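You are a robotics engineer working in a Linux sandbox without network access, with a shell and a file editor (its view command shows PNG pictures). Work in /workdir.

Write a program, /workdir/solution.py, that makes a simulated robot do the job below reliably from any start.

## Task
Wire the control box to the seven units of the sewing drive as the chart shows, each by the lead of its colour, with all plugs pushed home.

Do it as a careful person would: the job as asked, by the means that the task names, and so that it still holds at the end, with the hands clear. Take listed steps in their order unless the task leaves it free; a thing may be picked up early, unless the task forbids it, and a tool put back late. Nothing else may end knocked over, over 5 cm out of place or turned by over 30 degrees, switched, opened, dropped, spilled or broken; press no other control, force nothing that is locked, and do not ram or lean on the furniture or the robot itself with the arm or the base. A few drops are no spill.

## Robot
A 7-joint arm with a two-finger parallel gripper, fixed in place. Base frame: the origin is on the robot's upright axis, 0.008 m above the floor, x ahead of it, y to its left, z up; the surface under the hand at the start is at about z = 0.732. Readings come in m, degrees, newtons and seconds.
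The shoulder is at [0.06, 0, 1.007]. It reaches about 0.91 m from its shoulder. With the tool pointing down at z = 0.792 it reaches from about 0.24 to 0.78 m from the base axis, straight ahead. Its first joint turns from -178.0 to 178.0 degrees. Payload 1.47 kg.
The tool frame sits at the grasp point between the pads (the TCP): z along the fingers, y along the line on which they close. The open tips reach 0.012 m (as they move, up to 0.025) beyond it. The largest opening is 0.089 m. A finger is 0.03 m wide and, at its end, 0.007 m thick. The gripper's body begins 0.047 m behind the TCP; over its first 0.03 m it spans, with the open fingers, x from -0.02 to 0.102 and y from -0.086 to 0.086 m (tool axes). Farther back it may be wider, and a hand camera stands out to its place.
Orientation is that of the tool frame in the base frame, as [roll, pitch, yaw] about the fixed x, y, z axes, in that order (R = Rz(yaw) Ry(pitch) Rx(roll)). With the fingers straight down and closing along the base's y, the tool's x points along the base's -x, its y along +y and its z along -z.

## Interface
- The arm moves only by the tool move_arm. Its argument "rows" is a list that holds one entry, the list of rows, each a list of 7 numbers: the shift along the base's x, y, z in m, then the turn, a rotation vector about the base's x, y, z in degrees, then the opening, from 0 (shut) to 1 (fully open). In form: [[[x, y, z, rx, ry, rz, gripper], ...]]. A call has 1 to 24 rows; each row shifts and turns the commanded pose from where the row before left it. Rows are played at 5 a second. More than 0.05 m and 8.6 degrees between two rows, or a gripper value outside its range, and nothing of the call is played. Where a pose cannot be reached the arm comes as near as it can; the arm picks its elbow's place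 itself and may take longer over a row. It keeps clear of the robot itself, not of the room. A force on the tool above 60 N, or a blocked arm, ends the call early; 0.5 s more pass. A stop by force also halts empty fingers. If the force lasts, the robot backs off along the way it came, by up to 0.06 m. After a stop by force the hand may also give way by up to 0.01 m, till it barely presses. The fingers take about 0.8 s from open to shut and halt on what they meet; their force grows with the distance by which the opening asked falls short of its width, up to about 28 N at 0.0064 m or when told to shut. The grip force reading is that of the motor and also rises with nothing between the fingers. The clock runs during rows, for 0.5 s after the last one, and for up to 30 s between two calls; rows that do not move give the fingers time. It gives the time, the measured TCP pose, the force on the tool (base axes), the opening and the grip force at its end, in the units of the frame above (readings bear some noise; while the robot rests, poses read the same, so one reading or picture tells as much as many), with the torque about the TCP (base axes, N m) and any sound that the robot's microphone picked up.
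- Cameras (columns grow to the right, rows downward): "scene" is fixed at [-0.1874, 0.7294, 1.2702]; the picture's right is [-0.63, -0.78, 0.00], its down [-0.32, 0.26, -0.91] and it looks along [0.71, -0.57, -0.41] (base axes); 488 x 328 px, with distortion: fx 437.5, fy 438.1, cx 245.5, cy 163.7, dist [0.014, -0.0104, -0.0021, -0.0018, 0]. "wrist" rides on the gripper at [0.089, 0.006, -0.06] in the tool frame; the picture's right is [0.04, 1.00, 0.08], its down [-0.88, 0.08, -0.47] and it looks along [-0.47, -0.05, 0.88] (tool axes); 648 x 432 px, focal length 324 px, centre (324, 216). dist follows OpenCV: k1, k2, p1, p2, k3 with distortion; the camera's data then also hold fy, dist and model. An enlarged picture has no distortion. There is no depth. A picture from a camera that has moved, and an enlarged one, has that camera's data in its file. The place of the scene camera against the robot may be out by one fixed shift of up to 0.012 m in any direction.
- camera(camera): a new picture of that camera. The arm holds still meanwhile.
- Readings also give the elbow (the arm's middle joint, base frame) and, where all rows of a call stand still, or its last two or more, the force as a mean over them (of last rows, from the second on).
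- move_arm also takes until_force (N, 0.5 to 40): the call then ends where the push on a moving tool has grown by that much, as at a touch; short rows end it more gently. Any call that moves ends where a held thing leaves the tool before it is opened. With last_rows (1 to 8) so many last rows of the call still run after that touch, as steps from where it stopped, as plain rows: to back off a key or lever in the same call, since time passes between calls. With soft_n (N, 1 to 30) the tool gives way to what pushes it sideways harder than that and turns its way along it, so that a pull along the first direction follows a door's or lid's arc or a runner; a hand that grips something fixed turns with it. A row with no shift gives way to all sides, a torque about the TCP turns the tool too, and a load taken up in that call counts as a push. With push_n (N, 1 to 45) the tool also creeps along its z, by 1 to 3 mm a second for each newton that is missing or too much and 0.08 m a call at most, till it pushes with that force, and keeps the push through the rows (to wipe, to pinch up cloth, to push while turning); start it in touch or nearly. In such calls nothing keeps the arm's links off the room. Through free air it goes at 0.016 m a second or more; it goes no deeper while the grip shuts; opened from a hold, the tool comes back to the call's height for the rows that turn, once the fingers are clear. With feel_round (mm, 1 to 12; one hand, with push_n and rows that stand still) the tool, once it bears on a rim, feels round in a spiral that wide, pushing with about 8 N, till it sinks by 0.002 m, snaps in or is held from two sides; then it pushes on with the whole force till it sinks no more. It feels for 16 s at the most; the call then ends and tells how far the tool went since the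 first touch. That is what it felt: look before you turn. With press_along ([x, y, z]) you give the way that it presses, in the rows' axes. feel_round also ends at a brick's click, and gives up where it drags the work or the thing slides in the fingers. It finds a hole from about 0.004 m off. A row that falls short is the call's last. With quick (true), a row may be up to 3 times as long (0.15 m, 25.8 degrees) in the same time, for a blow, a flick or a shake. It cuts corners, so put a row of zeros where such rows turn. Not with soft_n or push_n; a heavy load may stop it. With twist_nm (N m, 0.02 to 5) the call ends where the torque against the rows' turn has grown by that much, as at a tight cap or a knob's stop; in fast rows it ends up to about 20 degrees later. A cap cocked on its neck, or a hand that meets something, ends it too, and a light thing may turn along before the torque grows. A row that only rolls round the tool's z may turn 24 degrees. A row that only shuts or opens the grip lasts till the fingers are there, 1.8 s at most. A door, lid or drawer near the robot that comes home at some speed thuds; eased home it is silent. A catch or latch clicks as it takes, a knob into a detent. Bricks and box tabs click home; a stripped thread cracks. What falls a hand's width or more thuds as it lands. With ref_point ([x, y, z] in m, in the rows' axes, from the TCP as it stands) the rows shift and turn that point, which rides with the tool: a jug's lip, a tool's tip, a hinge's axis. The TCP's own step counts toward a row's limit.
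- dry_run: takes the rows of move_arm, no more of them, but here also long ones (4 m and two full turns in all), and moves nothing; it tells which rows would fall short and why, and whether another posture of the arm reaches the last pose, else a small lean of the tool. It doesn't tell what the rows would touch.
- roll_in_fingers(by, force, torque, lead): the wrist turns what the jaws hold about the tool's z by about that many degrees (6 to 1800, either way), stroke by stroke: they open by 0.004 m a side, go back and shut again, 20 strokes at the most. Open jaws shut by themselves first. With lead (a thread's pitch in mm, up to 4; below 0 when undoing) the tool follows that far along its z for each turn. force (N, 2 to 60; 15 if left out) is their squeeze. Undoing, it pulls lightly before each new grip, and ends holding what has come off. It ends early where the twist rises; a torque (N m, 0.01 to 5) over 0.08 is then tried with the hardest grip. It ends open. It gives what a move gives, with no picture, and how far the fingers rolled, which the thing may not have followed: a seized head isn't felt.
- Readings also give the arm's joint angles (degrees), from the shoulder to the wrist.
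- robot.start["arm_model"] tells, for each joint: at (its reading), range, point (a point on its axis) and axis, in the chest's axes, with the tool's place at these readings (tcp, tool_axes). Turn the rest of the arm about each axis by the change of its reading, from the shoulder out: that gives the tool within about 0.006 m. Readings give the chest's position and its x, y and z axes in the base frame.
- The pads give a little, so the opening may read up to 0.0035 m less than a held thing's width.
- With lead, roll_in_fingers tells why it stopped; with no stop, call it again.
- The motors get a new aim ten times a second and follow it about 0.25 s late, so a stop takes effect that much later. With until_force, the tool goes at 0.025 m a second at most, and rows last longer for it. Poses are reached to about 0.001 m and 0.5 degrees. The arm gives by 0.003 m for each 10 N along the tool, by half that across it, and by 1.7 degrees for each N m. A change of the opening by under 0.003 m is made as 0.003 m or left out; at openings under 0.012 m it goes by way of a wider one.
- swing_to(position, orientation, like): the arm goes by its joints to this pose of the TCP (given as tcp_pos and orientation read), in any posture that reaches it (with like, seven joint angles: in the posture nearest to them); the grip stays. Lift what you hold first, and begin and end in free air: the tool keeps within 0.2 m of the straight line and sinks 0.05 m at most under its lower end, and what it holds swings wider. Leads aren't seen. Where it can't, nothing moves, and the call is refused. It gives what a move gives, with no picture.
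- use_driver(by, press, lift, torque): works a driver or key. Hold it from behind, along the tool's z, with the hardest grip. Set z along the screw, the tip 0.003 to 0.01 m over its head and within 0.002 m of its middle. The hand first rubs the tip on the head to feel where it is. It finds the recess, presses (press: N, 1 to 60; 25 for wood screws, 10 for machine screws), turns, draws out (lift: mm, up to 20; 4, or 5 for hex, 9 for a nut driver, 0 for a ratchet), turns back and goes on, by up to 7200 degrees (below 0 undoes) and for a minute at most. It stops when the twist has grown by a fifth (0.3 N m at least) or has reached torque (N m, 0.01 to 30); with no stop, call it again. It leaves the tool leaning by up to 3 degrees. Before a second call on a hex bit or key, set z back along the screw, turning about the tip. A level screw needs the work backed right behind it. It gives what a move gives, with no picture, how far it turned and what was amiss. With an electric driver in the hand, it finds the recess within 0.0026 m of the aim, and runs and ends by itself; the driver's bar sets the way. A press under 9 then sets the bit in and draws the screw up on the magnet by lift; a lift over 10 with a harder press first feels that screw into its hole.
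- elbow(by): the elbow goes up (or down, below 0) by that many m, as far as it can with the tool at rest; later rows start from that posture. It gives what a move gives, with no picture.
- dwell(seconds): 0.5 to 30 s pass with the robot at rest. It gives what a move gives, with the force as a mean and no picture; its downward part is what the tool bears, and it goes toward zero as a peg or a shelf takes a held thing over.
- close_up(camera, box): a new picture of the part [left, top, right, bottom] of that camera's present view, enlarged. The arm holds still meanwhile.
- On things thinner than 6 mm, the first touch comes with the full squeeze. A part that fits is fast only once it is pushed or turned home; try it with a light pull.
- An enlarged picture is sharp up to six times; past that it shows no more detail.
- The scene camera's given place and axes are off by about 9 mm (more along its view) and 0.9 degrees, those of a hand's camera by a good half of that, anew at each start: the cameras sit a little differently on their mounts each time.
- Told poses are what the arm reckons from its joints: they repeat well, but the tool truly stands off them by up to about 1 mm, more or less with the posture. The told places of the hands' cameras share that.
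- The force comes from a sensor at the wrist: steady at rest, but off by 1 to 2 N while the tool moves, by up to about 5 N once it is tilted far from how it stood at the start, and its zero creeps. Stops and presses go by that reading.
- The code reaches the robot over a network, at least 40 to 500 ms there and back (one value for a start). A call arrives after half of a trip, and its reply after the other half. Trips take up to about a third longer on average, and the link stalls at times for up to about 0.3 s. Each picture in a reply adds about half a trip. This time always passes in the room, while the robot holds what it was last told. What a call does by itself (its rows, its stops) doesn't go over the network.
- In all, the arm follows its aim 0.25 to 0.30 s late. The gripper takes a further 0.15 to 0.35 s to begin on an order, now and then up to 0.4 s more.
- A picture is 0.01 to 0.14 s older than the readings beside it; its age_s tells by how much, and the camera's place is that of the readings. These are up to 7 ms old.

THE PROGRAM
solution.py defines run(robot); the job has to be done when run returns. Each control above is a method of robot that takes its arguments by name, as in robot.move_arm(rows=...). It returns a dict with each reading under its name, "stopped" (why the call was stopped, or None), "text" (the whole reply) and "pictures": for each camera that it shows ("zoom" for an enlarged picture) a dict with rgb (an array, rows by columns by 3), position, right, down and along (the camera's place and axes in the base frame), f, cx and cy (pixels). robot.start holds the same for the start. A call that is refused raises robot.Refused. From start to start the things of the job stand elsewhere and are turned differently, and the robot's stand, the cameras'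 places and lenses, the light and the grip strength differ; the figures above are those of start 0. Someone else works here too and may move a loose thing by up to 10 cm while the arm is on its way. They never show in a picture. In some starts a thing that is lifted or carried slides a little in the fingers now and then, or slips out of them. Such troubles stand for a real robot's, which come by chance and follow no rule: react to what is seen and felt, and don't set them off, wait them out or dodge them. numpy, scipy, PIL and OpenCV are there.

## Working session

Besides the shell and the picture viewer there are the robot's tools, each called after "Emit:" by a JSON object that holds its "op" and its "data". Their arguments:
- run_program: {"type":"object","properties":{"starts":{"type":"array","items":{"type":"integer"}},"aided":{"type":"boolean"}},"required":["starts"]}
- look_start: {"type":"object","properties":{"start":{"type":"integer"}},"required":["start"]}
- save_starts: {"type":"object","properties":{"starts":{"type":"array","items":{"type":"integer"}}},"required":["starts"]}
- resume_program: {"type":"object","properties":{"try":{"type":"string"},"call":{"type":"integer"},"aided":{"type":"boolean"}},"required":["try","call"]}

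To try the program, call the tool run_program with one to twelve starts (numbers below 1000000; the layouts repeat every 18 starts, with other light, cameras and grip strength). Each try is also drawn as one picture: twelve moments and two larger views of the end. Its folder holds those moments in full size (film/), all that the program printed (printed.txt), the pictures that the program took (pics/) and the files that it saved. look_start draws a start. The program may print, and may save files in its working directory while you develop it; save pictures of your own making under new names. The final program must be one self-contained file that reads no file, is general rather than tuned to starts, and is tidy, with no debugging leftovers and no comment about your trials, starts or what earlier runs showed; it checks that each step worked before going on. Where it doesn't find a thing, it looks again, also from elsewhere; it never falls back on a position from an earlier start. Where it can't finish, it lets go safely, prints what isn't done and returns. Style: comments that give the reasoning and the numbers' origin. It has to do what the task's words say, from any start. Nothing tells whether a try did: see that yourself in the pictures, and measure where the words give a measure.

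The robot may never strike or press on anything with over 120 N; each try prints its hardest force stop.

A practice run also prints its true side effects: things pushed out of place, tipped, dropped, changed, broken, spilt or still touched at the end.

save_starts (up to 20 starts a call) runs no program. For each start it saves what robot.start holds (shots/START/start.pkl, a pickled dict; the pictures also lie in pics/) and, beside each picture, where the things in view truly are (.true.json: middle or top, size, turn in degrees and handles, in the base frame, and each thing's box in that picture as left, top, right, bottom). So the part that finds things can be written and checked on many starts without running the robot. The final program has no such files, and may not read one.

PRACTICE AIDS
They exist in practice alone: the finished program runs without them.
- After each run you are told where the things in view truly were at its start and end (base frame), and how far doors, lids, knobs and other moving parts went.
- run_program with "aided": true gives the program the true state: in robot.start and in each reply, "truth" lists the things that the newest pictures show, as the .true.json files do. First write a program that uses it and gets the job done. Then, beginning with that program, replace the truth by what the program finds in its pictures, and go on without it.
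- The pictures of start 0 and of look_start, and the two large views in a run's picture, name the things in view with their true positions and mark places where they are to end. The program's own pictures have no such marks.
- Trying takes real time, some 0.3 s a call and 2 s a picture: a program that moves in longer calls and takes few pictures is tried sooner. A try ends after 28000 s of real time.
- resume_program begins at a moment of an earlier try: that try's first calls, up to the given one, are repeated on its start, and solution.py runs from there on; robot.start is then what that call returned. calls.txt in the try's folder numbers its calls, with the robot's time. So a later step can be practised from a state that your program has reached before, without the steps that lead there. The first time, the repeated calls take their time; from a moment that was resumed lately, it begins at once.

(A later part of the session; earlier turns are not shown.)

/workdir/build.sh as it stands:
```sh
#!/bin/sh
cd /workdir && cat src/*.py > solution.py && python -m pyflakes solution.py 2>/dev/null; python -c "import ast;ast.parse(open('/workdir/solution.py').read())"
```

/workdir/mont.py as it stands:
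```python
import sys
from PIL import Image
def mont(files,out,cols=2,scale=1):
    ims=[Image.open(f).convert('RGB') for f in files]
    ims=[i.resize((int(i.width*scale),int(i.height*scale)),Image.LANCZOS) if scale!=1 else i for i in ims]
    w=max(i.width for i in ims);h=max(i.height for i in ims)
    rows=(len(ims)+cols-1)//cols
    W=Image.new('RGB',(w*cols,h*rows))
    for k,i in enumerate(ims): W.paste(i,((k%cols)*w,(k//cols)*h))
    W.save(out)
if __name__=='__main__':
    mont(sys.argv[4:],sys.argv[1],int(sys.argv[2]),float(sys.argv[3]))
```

```bash
cd /workdir && cat src/e_leads.py src/f_grasp.py src/f_hold.py
```

```text
# The plugs as close pictures measure them. The body: length, width and height.
BODIES = {"flat": (0.0255, 0.0142, 0.0115), "jack": (0.028, 0.0114, 0.0114), "barrel": (0.028, 0.0114, 0.0114)}
# The pin: length, width and height, then the width and height of its tip, to which it tapers over the length NOSE.
PINS = {"flat": (0.0126, 0.0114, 0.0072, 0.0103, 0.003), "jack": (0.0131, 0.0033, 0.0033, 0.002, 0.002), "barrel": (0.0087, 0.0052, 0.0052, 0.0031, 0.0031)}
NOSE = 0.0021


class Plug:
    """A plug that lies loose: the middle of its body, and the bearing that its pin points to."""

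    def __init__(self, colour, kind, size, on_edge=False):
        self.colour, self.kind, self.size, self.on_edge = colour, kind, size, on_edge
        self.length, self.width, self.height = size * np.array(BODIES[kind])
        if on_edge:   # a flat plug on its narrow side
            self.width, self.height = self.height, self.width
        self.pin = size * PINS[kind][0]

    def at(self, middle, pointing, score=0.0):
        plug = Plug(self.colour, self.kind, self.size, self.on_edge)
        plug.middle, plug.pointing, plug.score = middle, pointing, score
        plug.ahead, plug.across = heading(pointing), heading(pointing + 90)
        plug.shoulder = middle + plug.ahead * 0.014 * self.size
        return plug


class Palette:
    """What the colours look like in this room."""

    def __init__(self, bench, views):
        self.hues, self.grey = dict(HUES), 0.0
        tints = [self.tint(view, bench)[0] for view in views]
        face = bench.at(np.linspace(-0.1, 0.1, 30)[None], 0, np.array([[0.015], [0.025]]))
        samples = np.concatenate([view.sample(face, np.dstack([t.real, t.imag]))[view.shows(face, 2)] for view, t in zip(views, tints)])
        self.grey = complex(*np.median(samples, 0))
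        vivid = np.concatenate([t[(np.abs(t) > 0.55) & self.tint(view, bench)[2]] for view, t in zip(views, tints)])
        hues = np.degrees(np.angle(vivid))
        for _ in range(4):
            nearest = self.nearest(hues)
            for k, (name, hue) in enumerate(self.hues.items()):
                if np.sum(nearest == k) > 50:
                    self.hues[name] = hue + float(np.median(wrap(hues[nearest == k] - hue)))

    def nearest(self, hues):
        table = np.abs(wrap(np.arange(360.0)[:, None] - list(self.hues.values()))).argmin(1)
        return table[np.round(hues).astype(int) % 360]

    @staticmethod
    def tint(view, bench):
        """Saturation and hue as one complex number, the picture divided by the bench's colour, and where the bench is."""
        pixels = np.stack(np.meshgrid(*(np.arange(n) + 0.5 for n in view.size)), -1)
        left, out, _ = np.moveaxis(bench.locate(view.on_plane(pixels, bench.origin)), -1, 0)
        rgb = cv2.GaussianBlur(view.rgb.astype(np.float32), (0, 0), 0.7) + 1.0
        top = (out > 0) & (out < bench.depth) & (np.abs(left) < 0.6) & (view.ray(pixels)[..., 2] < 0)
        usual = np.percentile(rgb[top].max(1), 70) if top.any() else 255.0
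        top &= rgb.max(2) > 0.4 * usual   # the fingers are black
        scaled = rgb / (np.median(rgb[top], 0) if top.any() else usual)
        hue, saturation, value = np.moveaxis(cv2.cvtColor(scaled.astype(np.float32), cv2.COLOR_RGB2HSV), -1, 0)
        return (saturation * np.clip(value / 0.15 - 1.6, 0, 1) * np.exp(1j * np.radians(hue))).astype(np.complex64), scaled, top


class Scene:
    """A picture of the bench, sorted into one map for each lead's colour."""

    def __init__(self, view, bench, palette):
        self.view, self.bench = view, bench
        self.scale = view.f / np.linalg.norm(view.on_plane(view.size / 2, bench.origin) - view.place)   # pixels a metre
        tint, scaled, self.top = palette.tint(view, bench)
        # Gloss, metal and the grey housings all lie between the bench's colour and grey.
        paler = np.clip((tint * np.conj(palette.grey)).real / max(abs(palette.grey) ** 2, 1e-6), 0, 1) * palette.grey
        vivid = np.clip((np.abs(tint - paler) - 0.13) / 0.22, 0, 1).astype(np.float32)
        nearest = palette.nearest(np.degrees(np.angle(tint)))
        self.maps = {name: vivid * (nearest == k) for k, name in enumerate(palette.hues)}
        self.vivid = vivid
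        self.hidden = cv2.dilate(cv2.morphologyEx((scaled.max(2) < 0.36).astype(np.float32), cv2.MORPH_OPEN, disc(0.004 * self.scale)), disc(2))
        # White stands out best in blue. It is judged against the bench close by, which has glare and shadows.
        light = np.log(scaled[..., 2]).astype(np.float32)
        bare = cv2.erode((self.top & (vivid < 0.2)).astype(np.float32), disc(2))
        small, weight = (cv2.resize(image, None, fx=500 / self.scale, fy=500 / self.scale, interpolation=cv2.INTER_AREA) for image in (light * bare, bare))
        round_about = cv2.GaussianBlur(small, (0, 0), 8) / (cv2.GaussianBlur(weight, (0, 0), 8) + 1e-4)
        ground = cv2.medianBlur(np.clip((small + (1 - weight) * round_about) * 100 + 150, 0, 255).astype(np.uint8), 21)
        ground = cv2.resize(cv2.GaussianBlur(ground.astype(np.float32), (0, 0), 2), tuple(view.size)) / 100 - 1.5
        self.maps["white"] = np.clip((light - ground) / 0.2, -0.6, 2.0) * (1 - vivid) * (1 - self.hidden)

    def fit(self, plug, turns, alongs, asides, gap=0.0008):
        """The plug, turned and shifted by those of the given amounts that lay its outline best on the edges of its colour."""
        colour, kind, middle, length, width, height = plug.colour, plug.kind, plug.middle, plug.length, plug.width, plug.height
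        turn_by, along, aside = (a.ravel() for a in np.meshgrid(np.radians(plug.pointing + np.array(turns)), alongs, asides, indexing="ij"))
        ahead = np.stack([np.cos(turn_by), np.sin(turn_by), 0 * turn_by], 1)
        across = np.cross(UP, ahead)
        middles = middle + along[:, None] * ahead + aside[:, None] * across
        # Seen aslant, the body covers more of the bench.
        slant = (middle - self.view.place) / (self.view.place - middle)[2]
        half_length = length / 2 + 0.4 * height * np.abs(ahead @ slant)
        half_width = width / 2 + height / 2 * np.abs(across @ slant) if kind == "flat" else width / 2 * np.hypot(1, across @ slant)
        # Outline points: shares of the half length and width, metres to add to them, the outward normal.
        outline = [(x, y, 0, 0, 0, y) for x in np.linspace(-0.8, 0.8, 6) for y in (-1, 1)]
        outline += [(x, y * 0.75, 0, 0, x, 0) for x in (-1, 1, 1) for y in (-1, 1)]
        outline += [(-1, 0, -back, y * half, 0, y) for back, half in ((0.003, 0.0034), (0.007, 0.0028), (0.012, 0.0023)) for y in (-1, 1)]
        x, y, more_x, more_y, normal_x, normal_y = np.array(outline).T
        x, y = x * half_length[:, None] + more_x, y * half_width[:, None] + more_y
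        gap = max(gap, 1.3 / self.scale)
        inner, outer = (self.view.sample(middles[:, None] + (x + way * gap * normal_x)[..., None] * ahead[:, None]
                                         + (y + way * gap * normal_y)[..., None] * across[:, None], self.maps[colour]) for way in (-1, 1))
        steps = 1.25 * (inner - outer) / np.sqrt(0.56 + (inner - outer) ** 2)
        # A cord can match one flank, but not both.
        scores = steps.mean(1) - 0.4 * np.abs(steps[:, 0:12:2].mean(1) - steps[:, 1:12:2].mean(1))
        if colour == "white":
            scores -= self.view.sample(middles[:, None] + np.linspace(-0.01, 0.01, 5)[:, None] * ahead[:, None], self.vivid).mean(1)
        best = scores.argmax()
        return plug.at(middles[best], float(np.degrees(turn_by[best])), float(scores[best]))

    def plugs(self, colour, kind):
        """The plugs of a colour that lie on the bench, the plainest first."""
        # Blurred by 3.5 mm, a body keeps nine tenths of its colour and a cord less than half.
        blurred = cv2.GaussianBlur(np.minimum(self.maps[colour], 1.0), (0, 0), 0.0035 * self.scale)
        if colour == "white":   # in glare it is no lighter than the bench, only lighter than its own shadow
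            blurred = 1.2 * blurred - cv2.GaussianBlur(blurred, (0, 0), 0.005 * self.scale) + 0.42 - self.vivid
        peaks = (blurred == cv2.dilate(blurred, np.ones((int(0.008 * self.scale) | 1,) * 2))) & (blurred > 0.5)
        rows, columns = np.nonzero(peaks)
        places = self.view.on_plane(np.stack([columns, rows], 1) + 0.5, self.bench.at(0, 0, 0.006))
        left, out, _ = self.bench.locate(places).T
        usable = np.flatnonzero((out > 0) & (out < self.bench.depth + 0.012) & (np.abs(left) < 0.62))
        found, tried = [], []
        for k in usable[np.argsort(-blurred[rows, columns][usable])]:
            if len(tried) < 40 and all(np.linalg.norm(places[k] - other) > 0.008 for other in tried):
                tried.append(places[k])
                for on_edge in (False, True) if kind == "flat" else (False,):
                    plug = Plug(colour, kind, self.bench.size, on_edge).at(places[k], 0.0)
                    plug = self.fit(plug, np.arange(0, 360, 10), np.linspace(-0.009, 0.009, 7), np.linspace(-0.002, 0.002, 5), 0.0016)
                    if plug.score > 0.25:
                        steps = np.linspace(-1, 1, 5)
                        plug = self.fit(plug, np.concatenate([6 * steps, 180 + 6 * steps]), np.linspace(-0.007, 0.007, 15), 0.001 * steps, 0.001)
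                        found.append(self.fit(plug, 2 * steps, 0.0007 * steps, 0.0004 * steps))
        kept = []
        for plug in sorted(found, key=lambda plug: -plug.score):
            spine = plug.middle + np.linspace(-0.022, 0.018, 12)[None, :, None] * plug.ahead
            whole = self.view.shows(spine, 0.006 * self.scale).all() and self.view.sample(spine, self.hidden).max() < 0.5
            if whole and all(np.linalg.norm(plug.middle - other.middle) > 0.016 for other in kept):
                kept.append(plug)
        return kept


class Layout:
    """Where the leads lie: a map of the bench for each colour, at a millimetre a pixel."""

    HALF = 0.65

    def __init__(self, bench):
        self.bench = bench
        self.grid = bench.at(np.arange(-self.HALF, self.HALF, 0.001)[None], np.arange(0.0, bench.depth + 0.01, 0.001)[:, None], 0.003)
        self.maps = {colour: np.zeros(self.grid.shape[:2], np.float32) for colour in (*HUES, "white")}
        self.detail = np.zeros(self.grid.shape[:2])

    def add(self, scene, newer=False):
        view = scene.view
        detail = view.shows(self.grid, 3) * (view.sample(self.grid, scene.hidden) < 0.5) / np.linalg.norm(self.grid - view.place, axis=2)
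        better = detail > (0 if newer else self.detail)
        self.detail[better] = detail[better]
        for colour, layer in self.maps.items():
            seen = view.sample(self.grid, scene.maps[colour].astype(np.float32))
            if colour == "white":   # a white cord has darker bench on both sides, a patch of glare has not
                seen = 1.5 * cv2.morphologyEx(cv2.GaussianBlur(seen, (0, 0), 0.8), cv2.MORPH_TOPHAT, disc(8)) - 0.45
                seen -= cv2.dilate(view.sample(self.grid, scene.vivid), disc(2))
            seen[int(self.bench.depth * 1000) - 2:] = 0   # the floor
            layer[better] = np.clip(seen, 0, 1)[better]

    def cells(self, points):
        left, out, _ = np.moveaxis(self.bench.locate(points), -1, 0)
        return (np.clip(np.round(out * 1000), 0, self.grid.shape[0] - 1).astype(int),
                np.clip(np.round((left + self.HALF) * 1000), 0, self.grid.shape[1] - 1).astype(int))

    def taken(self, but=None):
        """Where anything lies, but for the lead of one colour."""
        return (sum(layer for colour, layer in self.maps.items() if colour != but) > 0.5).astype(np.uint8)

    def room(self, but=None):
        """The distance from each place to the nearest lead."""
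        return cv2.distanceTransform(1 - cv2.morphologyEx(self.taken(but), cv2.MORPH_OPEN, np.ones((2, 2))), cv2.DIST_L2, 3) * 0.001

    def follow(self, plug, length=0.4):
        """Points 5 mm apart along a plug's cord, each with its bearing toward the plug and whether it is seen."""
        layer = cv2.GaussianBlur(self.maps[plug.colour], (0, 0), 1.2)
        point, way = plug.middle - plug.ahead * (plug.length / 2 + 0.008), plug.pointing + 180
        turns, trail, blind = np.arange(-40, 41, 4), [], 0
        while len(trail) * 0.005 < length and blind < 6:
            ways = np.array([heading(way + t) for t in turns])
            ahead = layer[self.cells(point + ways[:, None] * np.linspace(0.004, 0.014 + 0.004 * blind, 6)[:, None])].mean(1)
            best = np.argmax(ahead - 0.003 * np.abs(turns))
            point, way = point + 0.005 * ways[best], way + turns[best]
            blind = 0 if layer[self.cells(point)] > 0.35 else blind + 1
            trail.append((point, way + 180, blind == 0))
        return trail[:len(trail) - blind]


TIP = 0.0249      # how far the finger tips reach beyond the TCP at narrow openings
CORNER = np.array([0.015, 0.0, TIP])   # their corner on the camera's side
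LEAST_PITCH = 7   # while plugging in, the camera is over the housing: this lifts it clear of the lamp's neck
CORD = 0.0045     # a cord's thickness
SLACK = 0.42      # how far apart a lead's ends may be taken: its cord is about 0.47 long


def hand_outline(opening):
    """Points on the outside of the fingers, their knuckles and the gripper's body up to the wrist, in the tool frame."""
    half = opening / 2
    # Half the size along x and y, and the height over the tips.
    profile = np.array([(0.015, half + 0.007, 0), (0.015, half + 0.014, 0.012), (0.015, half + 0.014, 0.048), (0.008, 0.046, 0.06),
                        (0.008, 0.06, 0.067), (0.008, 0.06, 0.072), (0.028, 0.042, 0.072), (0.028, 0.042, 0.15), (0.05, 0.05, 0.2), (0.05, 0.05, 0.3)])
    x, y, height = np.concatenate([np.linspace(a, b, 8) for a, b in zip(profile, profile[1:])]).T
    return np.concatenate([np.stack([i * x, j * y, TIP - height], 1) for i in (-1, 1) for j in (-1, 1)])


class Grasp:
    """The hand with its fingers down on the bench, on either side of a point on the axis of a plug or a cord."""

    def __init__(self, bench, point, side, width, pitch=0.0, roll=0.0):
        self.bench, self.point, self.side, self.width, self.pitch, self.roll = bench, point, side, width, pitch, roll
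        self.lean = leaning(pitch, roll)
        self.axes = hand_axes(side, self.lean)
        self.way_in = turn(heading(side), roll) @ -UP
        self.opening = width + 0.007
        self.place = self.place_at(self.opening)

    def place_at(self, opening):
        """Where the TCP is when the lowest corner of the fingers, open that far, meets the bench."""
        rise = 0.015 * abs(self.axes[2, 0]) + (opening / 2 + 0.007) * abs(self.axes[2, 1])
        tips = self.point + self.way_in * (self.bench.origin[2] + rise - self.point[2]) / self.way_in[2]
        return tips - TIP * self.axes[:, 2]

    def possible(self, arm):
        """Whether the arm gets there, with the hand clear of the housings (0.081 high) and of the lamp and the chart behind them."""
        if abs(wrap(self.side - bearing(self.place))) > 168:
            return False
        if min(arm.spare_reach(self.place - self.way_in * lift, self.axes) for lift in (0, 0.04)) < 0.005:
            return False
        _, out, up = self.bench.locate(self.place + hand_outline(self.opening) @ self.axes.T).T
        return out[up < 0.083].min() > 0.002 and out[up < 0.2].min() > -0.05 and out.min() > -0.15

    def clutter(self, layout, colour):
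        """The area in square millimetres that the fingers would come down on, or sweep up as they close."""
        slope = np.radians(max(self.pitch, 1.0))
        heel = -0.015 * np.cos(slope)
        along = np.arange(heel - 0.002 - 0.005 * np.tan(slope), heel + min(0.032, 0.007 / np.tan(slope)), 0.001)
        aside = np.arange(0.0, self.opening / 2 + 0.0085, 0.001)
        aside = np.concatenate([aside, -aside[1:]])
        cells = layout.cells(self.point + along[:, None, None] * heading(self.side) + aside[:, None] * heading(self.side + 90))
        own = (layout.maps[colour][cells] > 0.5) & (np.abs(aside) > self.width / 2 + 0.004)
        other = sum(layer[cells] for name, layer in layout.maps.items() if name != colour) > 0.5
        return int(np.sum(own | (other & (np.abs(aside) > self.width / 2))))


def plug_grasp(bench, plug, pitch, roll=0.0):
    """The grip for plugging in: the fingers end 5.5 mm behind the plug's shoulder, so that they stay off the face."""
    return Grasp(bench, plug.shoulder - plug.ahead * (0.0055 + 0.015 * np.cos(np.radians(pitch))), plug.pointing, plug.width, pitch, roll)


def pitch_for(arm, bench, socket):
    """The least pitch of a grip on the bench with which the arm reaches the socket. None if there is none."""
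    plug = Plug(socket.colour, socket.kind, bench.size).at(bench.at(0, 0.2, 0.006), 0.0)
    for pitch in range(LEAST_PITCH, 38, 3):
        grasp = plug_grasp(bench, plug, pitch)
        if Hold.from_bench(plug, grasp, grasp.place).seat(arm, bench, socket, 0.016):
            return pitch
    return None


def attitudes(pitches, most_roll):
    """Pairs of pitch and roll, the most upright first. Roll costs more, as it leaves a shallower grip."""
    return sorted(((pitch, roll) for pitch in pitches for roll in range(-most_roll, most_roll + 1, 4)), key=lambda a: abs(a[0]) + 2 * abs(a[1]))


class Hold:
    """How a plug sits between the fingers: its shoulder in the tool frame, and the hand's lean when the plug is level."""

    def __init__(self, plug, shoulder, pitch, roll=0.0):
        self.plug, self.shoulder, self.pitch, self.roll = plug, shoulder, pitch, roll

    @classmethod
    def from_bench(cls, plug, grasp, place):
        """After a grasp with the TCP at this place. The fingers push the plug into their middle."""
        shoulder = np.array([*plug.shoulder[:2], grasp.bench.origin[2] + plug.height / 2]) - place
        closing = grasp.axes[:, 1]
        return cls(plug, grasp.axes.T @ (shoulder - plug.across * (shoulder @ closing) / (plug.across @ closing)), grasp.pitch)

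    @classmethod
    def by_corner(cls, plug, behind, below, pitch, roll):
        """With the front corner of the finger tips that far behind the shoulder and below the plug's axis."""
        return cls(plug, CORNER + turn((0, -1, 0), pitch) @ (behind, 0, -below), pitch, roll)

    @property
    def ahead(self):
        return turn((0, -1, 0), self.pitch)[:, 0]

    @property
    def overhang(self):
        """How far the shoulder is ahead of the fingers."""
        return (self.shoulder - CORNER) @ self.ahead

    def seat(self, arm, bench, socket, spare=0.012):
        """The hand's place and roll with the plug home, or None if that is out of reach. A round plug may be rolled."""
        for more in (0,) if self.plug.kind == "flat" else range(0, 31, 5):
            roll = self.roll + more * socket.outward
            axes = hand_axes(bench.facing, leaning(self.pitch, roll))
            if arm.spare_reach(socket.place - axes @ self.shoulder, axes) > spare:
                return socket.place - axes @ self.shoulder, roll
        return None

    def front_edges(self):
        """The edges of the pin and the shoulder that the camera sees, as short strokes: along, aside, up."""
        length, width, height, tip_width, tip_height = self.plug.size * np.array(PINS[self.plug.kind])

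        def arc(along, diameter, reach, count):
            angles = np.radians(np.linspace(-reach, reach, count))
            return np.stack([along + 0 * angles, diameter / 2 * np.sin(angles), diameter / 2 * np.cos(angles)], 1)

        if self.plug.kind == "flat":
            top, creases = height / 2, ((0, height), (length - NOSE, height), (length, tip_height), (length, -tip_height))
            lines = [np.linspace((along, -0.4 * tip_width, up / 2), (along, 0.4 * tip_width, up / 2), 8) for along, up in creases]
        else:
            top, lines = 0.0, [arc(0, self.plug.width, 145, 24), arc(0, width, 80, 8), arc(length, tip_width, 180, 15)]
        lines += [np.linspace((0.002, aside, top), (length - NOSE, aside, top), 6) for aside in (-width / 2, width / 2)]
        return np.concatenate([np.stack([line[:-1], line[1:]], 1) for line in lines])

    def measure(self, view, place, axes):
        """Fit those edges to a picture, as the plug may have lain aslant or slid. Returns whether they fit."""
        picture = cv2.GaussianBlur(np.log(view.rgb + np.float32(30)), (0, 0), 0.8)
        shoulder, across, edges = place + axes @ self.shoulder, axes[:, 1], self.front_edges()
        ray = unit(shoulder - view.place)
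        slides = np.stack([np.cross(across, ray), across, ray])

        def scores(poses):
            pitch = np.radians(poses[:, 3:])
            ahead = np.cos(pitch) * axes[:, 0] + np.sin(pitch) * axes[:, 2]
            frames = np.stack([ahead, across + 0 * ahead, np.cross(across, ahead)], 1)
            strokes = view.pixel((shoulder + poses[:, :3] @ slides)[:, None, None] + edges @ frames[:, None]) - 0.5
            normals = (strokes[:, :, 1] - strokes[:, :, 0])[..., ::-1] * (1, -1)
            normals *= 1.5 / np.linalg.norm(normals, axis=-1, keepdims=True)
            one, other = (cv2.remap(picture, (strokes.mean(2) + way * normals).astype(np.float32), None, cv2.INTER_LINEAR) for way in (-1, 1))
            contrast = np.linalg.norm(one - other, axis=-1)
            return (contrast / (contrast + 0.15)).mean(1)

        def best_near(pose, steps, counts):
            poses = pose + np.stack(np.meshgrid(*(np.arange(-n, n + 1) * step for step, n in zip(steps, counts))), -1).reshape(-1, 4)
            return poses[scores(poses).argmax()]

        fits = []
        for farther in (-0.002, 0.001):
            pose = best_near(np.array([0, 0, farther, self.pitch]), (2e-4, 2.5e-4, 0, 2), (30, 3, 0, 13))
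            for size in (1, 1, 0.5):
                pose = best_near(pose, size * np.array([8e-5, 8e-5, 1e-3, 1]), (2, 2, 2, 3))
            fits.append(pose)
        merits = scores(np.array(fits))
        pose = fits[merits.argmax()]
        log("held", self.plug.colour, pose[:3] * 1e3, pose[3] - self.pitch, float(merits.max()))  # DEV
        # The distance is too uncertain to use. Of all the slides that look alike, one along the plug is likeliest.
        self.shoulder, self.pitch = self.shoulder + self.ahead * pose[0] / (axes @ self.ahead @ slides[0]), pose[3]
        return merits.max() > 0.42
```

```bash
cd /workdir && cat src/d_survey.py; ./build.sh; ls -la data | head -5; cat pic.py dev.py
```

```text
class Trouble(Exception):
    """Something that the job cannot go on without was not found."""


class Socket:
    def __init__(self, name, place, colour, kind, outward):
        self.name, self.place, self.colour, self.kind = name, place, colour, kind
        self.outward = outward   # 1 to the left of the arm's shoulder, -1 to its right
        self.mate, self.filled = None, False
        self.misses = self.rolls = 0


class Bench:
    """The row of sockets. Bench coordinates run from port 4: to the left, out from the faces, up from the top."""

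    def __init__(self, ports, others=()):
        ends = others if len(others) > 1 else ports
        self.left = unit((ends[0] - ends[-1]) * (1, 1, 0))
        self.inward = np.cross(self.left, UP)
        self.facing = bearing(self.inward)
        # Housings and plugs vary in size together. Their measures are given for ports 34.4 mm apart.
        self.size = float(np.clip(np.linalg.norm(ports[0] - ports[-1]) / (6 * 0.0344), 0.93, 1.07))
        self.socket_height = 0.0435 * self.size
        self.origin = ports.mean(0) - UP * self.socket_height
        self.basis = np.stack([self.left, -self.inward, UP])
        self.depth = 0.25   # out to the front edge, till that has been seen

    def at(self, *where):
        return self.origin + np.stack(np.broadcast_arrays(*where), -1) @ self.basis

    def locate(self, points):
        return (points - self.origin) @ self.basis.T

    def find_edge(self, views):
        """The front edge is the one change of colour that runs the whole length of the bench."""
        out = np.arange(0.2, 0.5, 0.001)
        grid = self.at(np.arange(-0.4, 0.4, 0.004)[None], out[:, None], 0)
        steps = []
        for view in views:
            picture, shown = np.log(view.sample(grid) + 8.0), view.shows(grid, 3)
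            steps.append(np.ma.array(np.linalg.norm(picture[4:] - picture[:-4], axis=2), mask=~(shown[4:] & shown[:-4])))
        steps = np.ma.hstack(steps)
        self.depth = float(out[2 + np.argmax(np.ma.median(steps, axis=1).filled(0) * (steps.count(1) > 100))])


class Survey:
    """Finds the box and the units, and measures how the hand's camera really sits on its mount."""

    def __init__(self, arm):
        self.arm = arm
        # The faces are seen with the camera on the robot's side of the hand, which is the wrist's limit
        # either way round. The survey starts near the nearer limit and ends near the other.
        self.way = 1 if arm.side > bearing(arm.place) else -1
        self.shots, self.charts = [], []
        self.bench = self.landmarks = self.wiring = None

    def shoot(self, target, distance, twist, pitch, zoom):
        self.arm.aim_camera(target, distance, twist, pitch)
        view = self.arm.look(target, zoom)
        view.marks, view.areas = dark_marks(view, np.linalg.norm(target - view.place))
        view.pairs = np.zeros(0, int), np.zeros(0, int)
        self.shots.append(view)
        return view

    def find_box_roughly(self):
        view, first = self.arm.first_view, bearing(self.arm.place)
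        height = 0.81   # of the digits, on a bench about 0.735 high
        for step in (0, 35, -35, 70, -70, 18, -18, 52, -52, None):
            marks, _ = dark_marks(view, 0.38)
            rows = rows_of_seven(view, marks, height)
            if rows:
                row = np.mean([view.on_plane(marks[r], UP * height) for r in rows], 0)
                self.bench = Bench(row - UP * 0.025)
                return
            if step is not None:
                self.arm.aim_camera(heading(first + step) * 0.64 + UP * 0.78, 0.42, self.way * 160, 40)
                view = self.arm.look()
        raise Trouble("the control box was not found")

    def face_box(self, way, wanted):
        """Pictures that show the sockets and both rows of digits. Far and near ones together give the scale."""
        for distance, twist, pitch in ((0.36, 160, 45), (0.24, 160, 48), (0.3, 145, 40), (0.27, 165, 52), (0.38, 140, 50), (0.32, 165, 38)):
            middle = self.bench.at(0, 0, 0.06)
            view = self.shoot(middle, distance, way * twist, pitch, distance / 0.22)
            rows = rows_of_seven(view, view.marks, middle[2])
            rows.sort(key=lambda row: -self.bench.locate(view.on_plane(view.marks[row], middle))[:, 1].mean())
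            log("box rows", len(rows))  # DEV
            if len(rows) == 3:
                view.pairs = np.arange(21), np.concatenate(rows)
                if self.landmarks is None:
                    # First guess: the three rows at their usual heights over the bench.
                    self.landmarks = np.vstack([view.on_plane(view.marks[row], self.bench.at(0, 0, up)) for row, up in zip(rows, (0.043, 0.067, 0.081))])
                    self.bench = Bench(self.landmarks[:7])
                wanted -= 1
                if wanted == 0:
                    return
        raise Trouble("the control box's ports were not made out")

    def circle_box(self):
        """Look at the box's top with the hand turned all ways: the mount's error turns with it, the box does not."""
        top, wanted = self.landmarks[17], 3
        for twist, distance in ((70, 0.28), (0, 0.17), (-70, 0.28), (-45, 0.3), (0, 0.24), (45, 0.3)):
            view = self.shoot(top + heading(bearing(top) + self.way * twist) * abs(twist) * 4e-4, distance, self.way * twist, None, 1.05)
            rows = rows_of_seven(view, view.marks, top[2])
            misses = [np.linalg.norm(view.on_plane(view.marks[row], top).mean(0) - top) for row in rows]
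            log("circle", np.array(misses))  # DEV
            if min(misses, default=1.0) < 0.045:
                view.pairs = np.arange(14, 21), rows[np.argmin(misses)]
                wanted -= 1
                if wanted == 0:
                    return
        raise Trouble("the camera could not be checked against the control box")

    def pair_by_place(self, gate):
        for view in self.shots:
            miss = np.linalg.norm(view.pixel(self.landmarks)[:, None] - view.marks[None], axis=2)
            reach = gate * view.f / np.linalg.norm(self.landmarks - view.place, axis=1)
            on_top = (np.arange(len(self.landmarks)) // 7) == 2
            faced = (self.bench.locate(view.place)[1] > 0.05) | on_top
            near = np.flatnonzero(faced & (miss.min(1, initial=1e9) < reach))
            view.pairs = near, np.array([miss[k].argmin() for k in near], int)

    def adjust(self, top=None):
        """Fit the mount's error and the landmarks to all pictures, and to the bench's height once that is felt."""
        def misfit(x):
            points, parts = x[6:].reshape(-1, 3), []
            for view in self.shots:
                seen, marks = points[view.pairs[0]], view.marks[view.pairs[1]]
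                parts.append((view.correct(x[:6]).pixel(seen) - marks) / view.f * np.linalg.norm(seen - view.place, axis=1)[:, None])
            # All sockets stand in one level line, to about half a millimetre.
            sockets = self.bench.locate(np.vstack([points[:7], points[21:]]))
            _, out, up = (sockets - sockets.mean(0)).T
            line = np.concatenate([up, out - np.polyval(np.polyfit(sockets[:, 0], out, 1), sockets[:, 0])])
            if top is not None:
                line = np.append(line, 4 * (points[:7, 2].mean() - top - self.bench.socket_height))
            # Errors in units of the arm's own scatter, 0.2 mm, and weak ties to the values so far.
            return np.concatenate([np.vstack(parts).ravel() / 2e-4, line / 3e-4, x[:6] / 0.01, (points - self.landmarks).ravel() / 0.03])

        fit = least_squares(misfit, np.concatenate([self.arm.fix, self.landmarks.ravel()]), x_scale=1e-3, ftol=1e-5)
        fit = least_squares(misfit, fit.x, loss="soft_l1", x_scale=1e-3, ftol=1e-5)
        self.arm.fix, self.landmarks = fit.x[:6], fit.x[6:].reshape(-1, 3)
        log("adjust", [len(v.pairs[0]) for v in self.shots], self.arm.fix * 1e3, float(np.sqrt(np.mean(fit.fun ** 2))))  # DEV
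        for view in self.shots + self.charts:
            view.correct(self.arm.fix)
        self.bench = Bench(self.landmarks[:7], self.landmarks[21:])

    def face_area(self, view, index, place):
        """The true area of a mark on a front face."""
        ray = view.ray(view.marks[index])
        return view.areas[index] * (np.linalg.norm(place - view.place) / view.f) ** 2 * (ray @ view.axes[:, 2]) ** 3 / abs(ray @ self.bench.inward)

    def unit_holes(self):
        """Marks beside the box that two pictures both put at the sockets' height and in the line of the faces."""
        level = self.landmarks[:7].mean(0)
        found = []
        for view in self.shots:
            places = view.on_plane(view.marks, level)
            left, out, _ = self.bench.locate(places).T
            frontal = view.ray(view.marks) @ self.bench.inward > 0.4
            for k in np.flatnonzero(frontal & (np.abs(out) < 0.008) & (np.abs(left) > 0.14) & (np.abs(left) < 0.6)):
                if 7e-6 < self.face_area(view, k, places[k]) < 170e-6:
                    found.append((view, places[k]))
        holes = []
        for view, place in found:
            same = [p for v, p in found if np.linalg.norm(p - place) < 0.0018]
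            if len(same) >= 2:
                holes.append((len(same), np.mean(same, 0)))
        kept = []
        for _, place in sorted(holes, key=lambda hole: -hole[0]):
            if all(np.linalg.norm(place - other) > 0.04 for other in kept):
                kept.append(place)
        return sorted(kept, key=lambda place: -self.bench.locate(place)[0])

    def shoot_units(self, way, pitch=46, farther=0.0):
        """Two pictures of the units on one side of the box (1 for the left, -1 for the right)."""
        for left, distance, zoom, more in ((0.27, 0.33, 1.35, -4), (0.31, 0.25, 1.05, 4)):
            target = self.bench.at(way * (left + farther), 0, 0.045)
            # The camera's tilt, turned sideways, makes up for the angle between the arm and the faces.
            aslant = np.clip(way * wrap(bearing(target) - self.bench.facing), 15, 45)
            self.shoot(target, distance, way * (180 - aslant), pitch + more, zoom)

    def shoot_chart(self, way, distance=0.42, pitch=52):
        middle = self.bench.at(0, -0.2, 0.15)
        self.arm.aim_camera(middle, distance, way * 160, pitch)
        self.charts.append(self.arm.look(middle, distance / 0.3))

    def sightings(self, place):
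        """The pictures that show a mark at this place on a front face, the most telling first."""
        seen = []
        for view in self.shots:
            miss = np.linalg.norm(view.marks - view.pixel(place), axis=1)
            detail = view.f / np.linalg.norm(place - view.place)
            square_on = unit(place - view.place) @ self.bench.inward
            if square_on > 0.4 and miss.min(initial=1e9) < 0.001 * detail:
                seen.append((detail * square_on, view, self.face_area(view, miss.argmin(), place)))
        return sorted(seen, key=lambda s: -s[0])

    def hole_area(self, place):
        return float(np.median([area for _, _, area in self.sightings(place)[:3]] or [np.nan]))

    def label(self, place):
        """The print over a socket, square on, at half a millimetre a pixel. None if no picture has all of it."""
        grid = place - np.arange(-0.032, 0.032, 0.0005)[None, :, None] * self.bench.left + np.arange(0.034, 0.009, -0.0005)[:, None, None] * UP
        return next((darkness(view.sample(grid), 5) for _, view, _ in self.sightings(place) if view.shows(grid).all()), None)

    def read_chart(self):
        """For each port, its lead's colour and the landmark of its unit's socket. None unless the reading is sure."""
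        labels = {k: self.label(self.landmarks[k]) for k in range(21, len(self.landmarks))}
        units = [k for k, label in labels.items() if label is not None]
        for chart in self.charts[::-1] if len(units) >= 7 else ():
            rows = chart_rows(chart, self.bench)
            if rows:
                alike = np.array([[likeness(word, labels[k]) for k in units] for _, word in rows])
                lines, picks = linear_sum_assignment(-alike)
                log("chart", [name for name, _ in rows], picks, alike[lines, picks].round(2))  # DEV
                # The same word scores about 0.9 and another one under 0.7. Six sure names leave the seventh.
                if np.sum(alike[lines, picks] > 0.75) >= (6 if len(units) == 7 else 7):
                    return [(colour, units[pick]) for (colour, _), pick in zip(rows, picks)]
        return None

    def run(self):
        self.find_box_roughly()
        self.face_box(self.way, 2)
        self.shoot_chart(self.way)
        self.shoot_units(self.way)
        self.circle_box()
        self.face_box(-self.way, 1)
        self.shoot_units(-self.way)
        self.adjust()
        self.pair_by_place(0.0025)
        self.adjust()
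        for again in ((40, 0.06, 0.45), (52, -0.04, 0.38), (44, 0.12, 0.42), None):
            self.landmarks = np.vstack([self.landmarks[:21], *self.unit_holes()])
            self.pair_by_place(0.0015)
            self.adjust()
            self.wiring = self.read_chart()
            if self.wiring:
                dump("survey", (self.shots, self.charts, self.landmarks, self.bench))  # DEV
                return
            if again:
                pitch, farther, distance = again
                for way in (self.way, -self.way):
                    self.shoot_units(way, pitch, farther)
                    self.shoot_chart(way, distance, pitch + 8)
        raise Trouble("the chart could not be matched with the units' labels")

    def sockets(self):
        """The fourteen sockets, two by two."""
        sockets = []
        for port, (colour, other) in enumerate(self.wiring):
            # The three kinds of hole measure about 14, 29 and 115 square millimetres.
            area = np.nanmean([self.hole_area(self.landmarks[k]) for k in (port, other)])
            kind = "jack" if area < 21e-6 else "barrel" if area < 58e-6 else "flat"
            for name, place in ((f"port {port + 1}", self.landmarks[port]), (f"the unit for port {port + 1}", self.landmarks[other])):
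                sockets.append(Socket(name, place, colour, kind, np.sign((place - self.arm.shoulder) @ self.bench.left)))
            sockets[-1].mate, sockets[-2].mate = sockets[-2:]
        return sockets
total 8
drwxr-xr-x  2 agent agent 4096 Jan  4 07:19 .
drwxr-xr-x 10 agent agent 4096 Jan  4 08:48 ..
lrwxrwxrwx  1 agent agent   24 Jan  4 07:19 0 -> /workdir/runs/015_start0
lrwxrwxrwx  1 agent agent   24 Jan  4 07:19 1 -> /workdir/runs/015_start1
#!/usr/bin/env python3
"""pic.py RUN t0 t1 [cols scale]: montage of the program's pictures between two robot times"""
import sys,glob,os
from mont import mont
run=glob.glob('/workdir/runs/'+sys.argv[1])[0];t0,t1=map(float,sys.argv[2:4])
calls=[l.split() for l in open(run+'/calls.txt')]
cs=[c for c in calls if len(c)>3 and c[3] in('camera','close_up')]
fs=sorted(glob.glob(run+'/pics/*.png'),key=lambda f:int(os.path.basename(f).split('_')[0]))
fs=[f for f in fs if not os.path.basename(f).startswith('000_')]
cs=cs[-len(fs):];fs=fs[-len(cs):]
sel=[(c,f) for c,f in zip(cs,fs) if t0<=float(c[1])<=t1]
print([(c[0],c[1],os.path.basename(f)) for c,f in sel])
mont([f for c,f in sel],'/workdir/v/m.png',int(sys.argv[4]) if len(sys.argv)>4 else 2,float(sys.argv[5]) if len(sys.argv)>5 else .8)
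import glob,pickle,sys,time
for _f in sorted(glob.glob('/workdir/src/*.py')): exec(compile(open(_f).read(),_f,'exec'))
from PIL import Image
np.set_printoptions(precision=4,suppress=True,linewidth=170)
def log(*a): print(*[np.round(x,4).tolist() if isinstance(x,np.ndarray) else round(float(x),4) if isinstance(x,float) else x for x in a])
def dump(*a): pass
def undump(path):
    def conv(o):
        if isinstance(o,list): return [conv(a) for a in o]
        if isinstance(o,dict):
            d={k:conv(a) for k,a in o.items() if k!='__c'}
            if '__c' in o:
                x=object.__new__(globals()[o['__c']]);x.__dict__.update(d);return x
            return d
        return o
    return conv(pickle.load(open(path,'rb')))
def grid(ims,cols,out='v/m.png',scale=1):
    ims=[np.clip(i,0,255).astype(np.uint8) for i in ims];ims=[np.dstack([i]*3) if i.ndim==2 else i for i in ims]
    if scale!=1: ims=[cv2.resize(i,None,fx=scale,fy=scale,interpolation=cv2.INTER_AREA if scale<1 else cv2.INTER_CUBIC) for i in ims]
    h=max(i.shape[0] for i in ims)+2;w=max(i.shape[1] for i in ims)+2
    W=np.zeros((h*((len(ims)+cols-1)//cols),w*cols,3),np.uint8)
    for k,i in enumerate(ims): W[k//cols*h:k//cols*h+i.shape[0],k%cols*w:k%cols*w+i.shape[1]]=i
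    Image.fromarray(W).save('/workdir/'+out)
```

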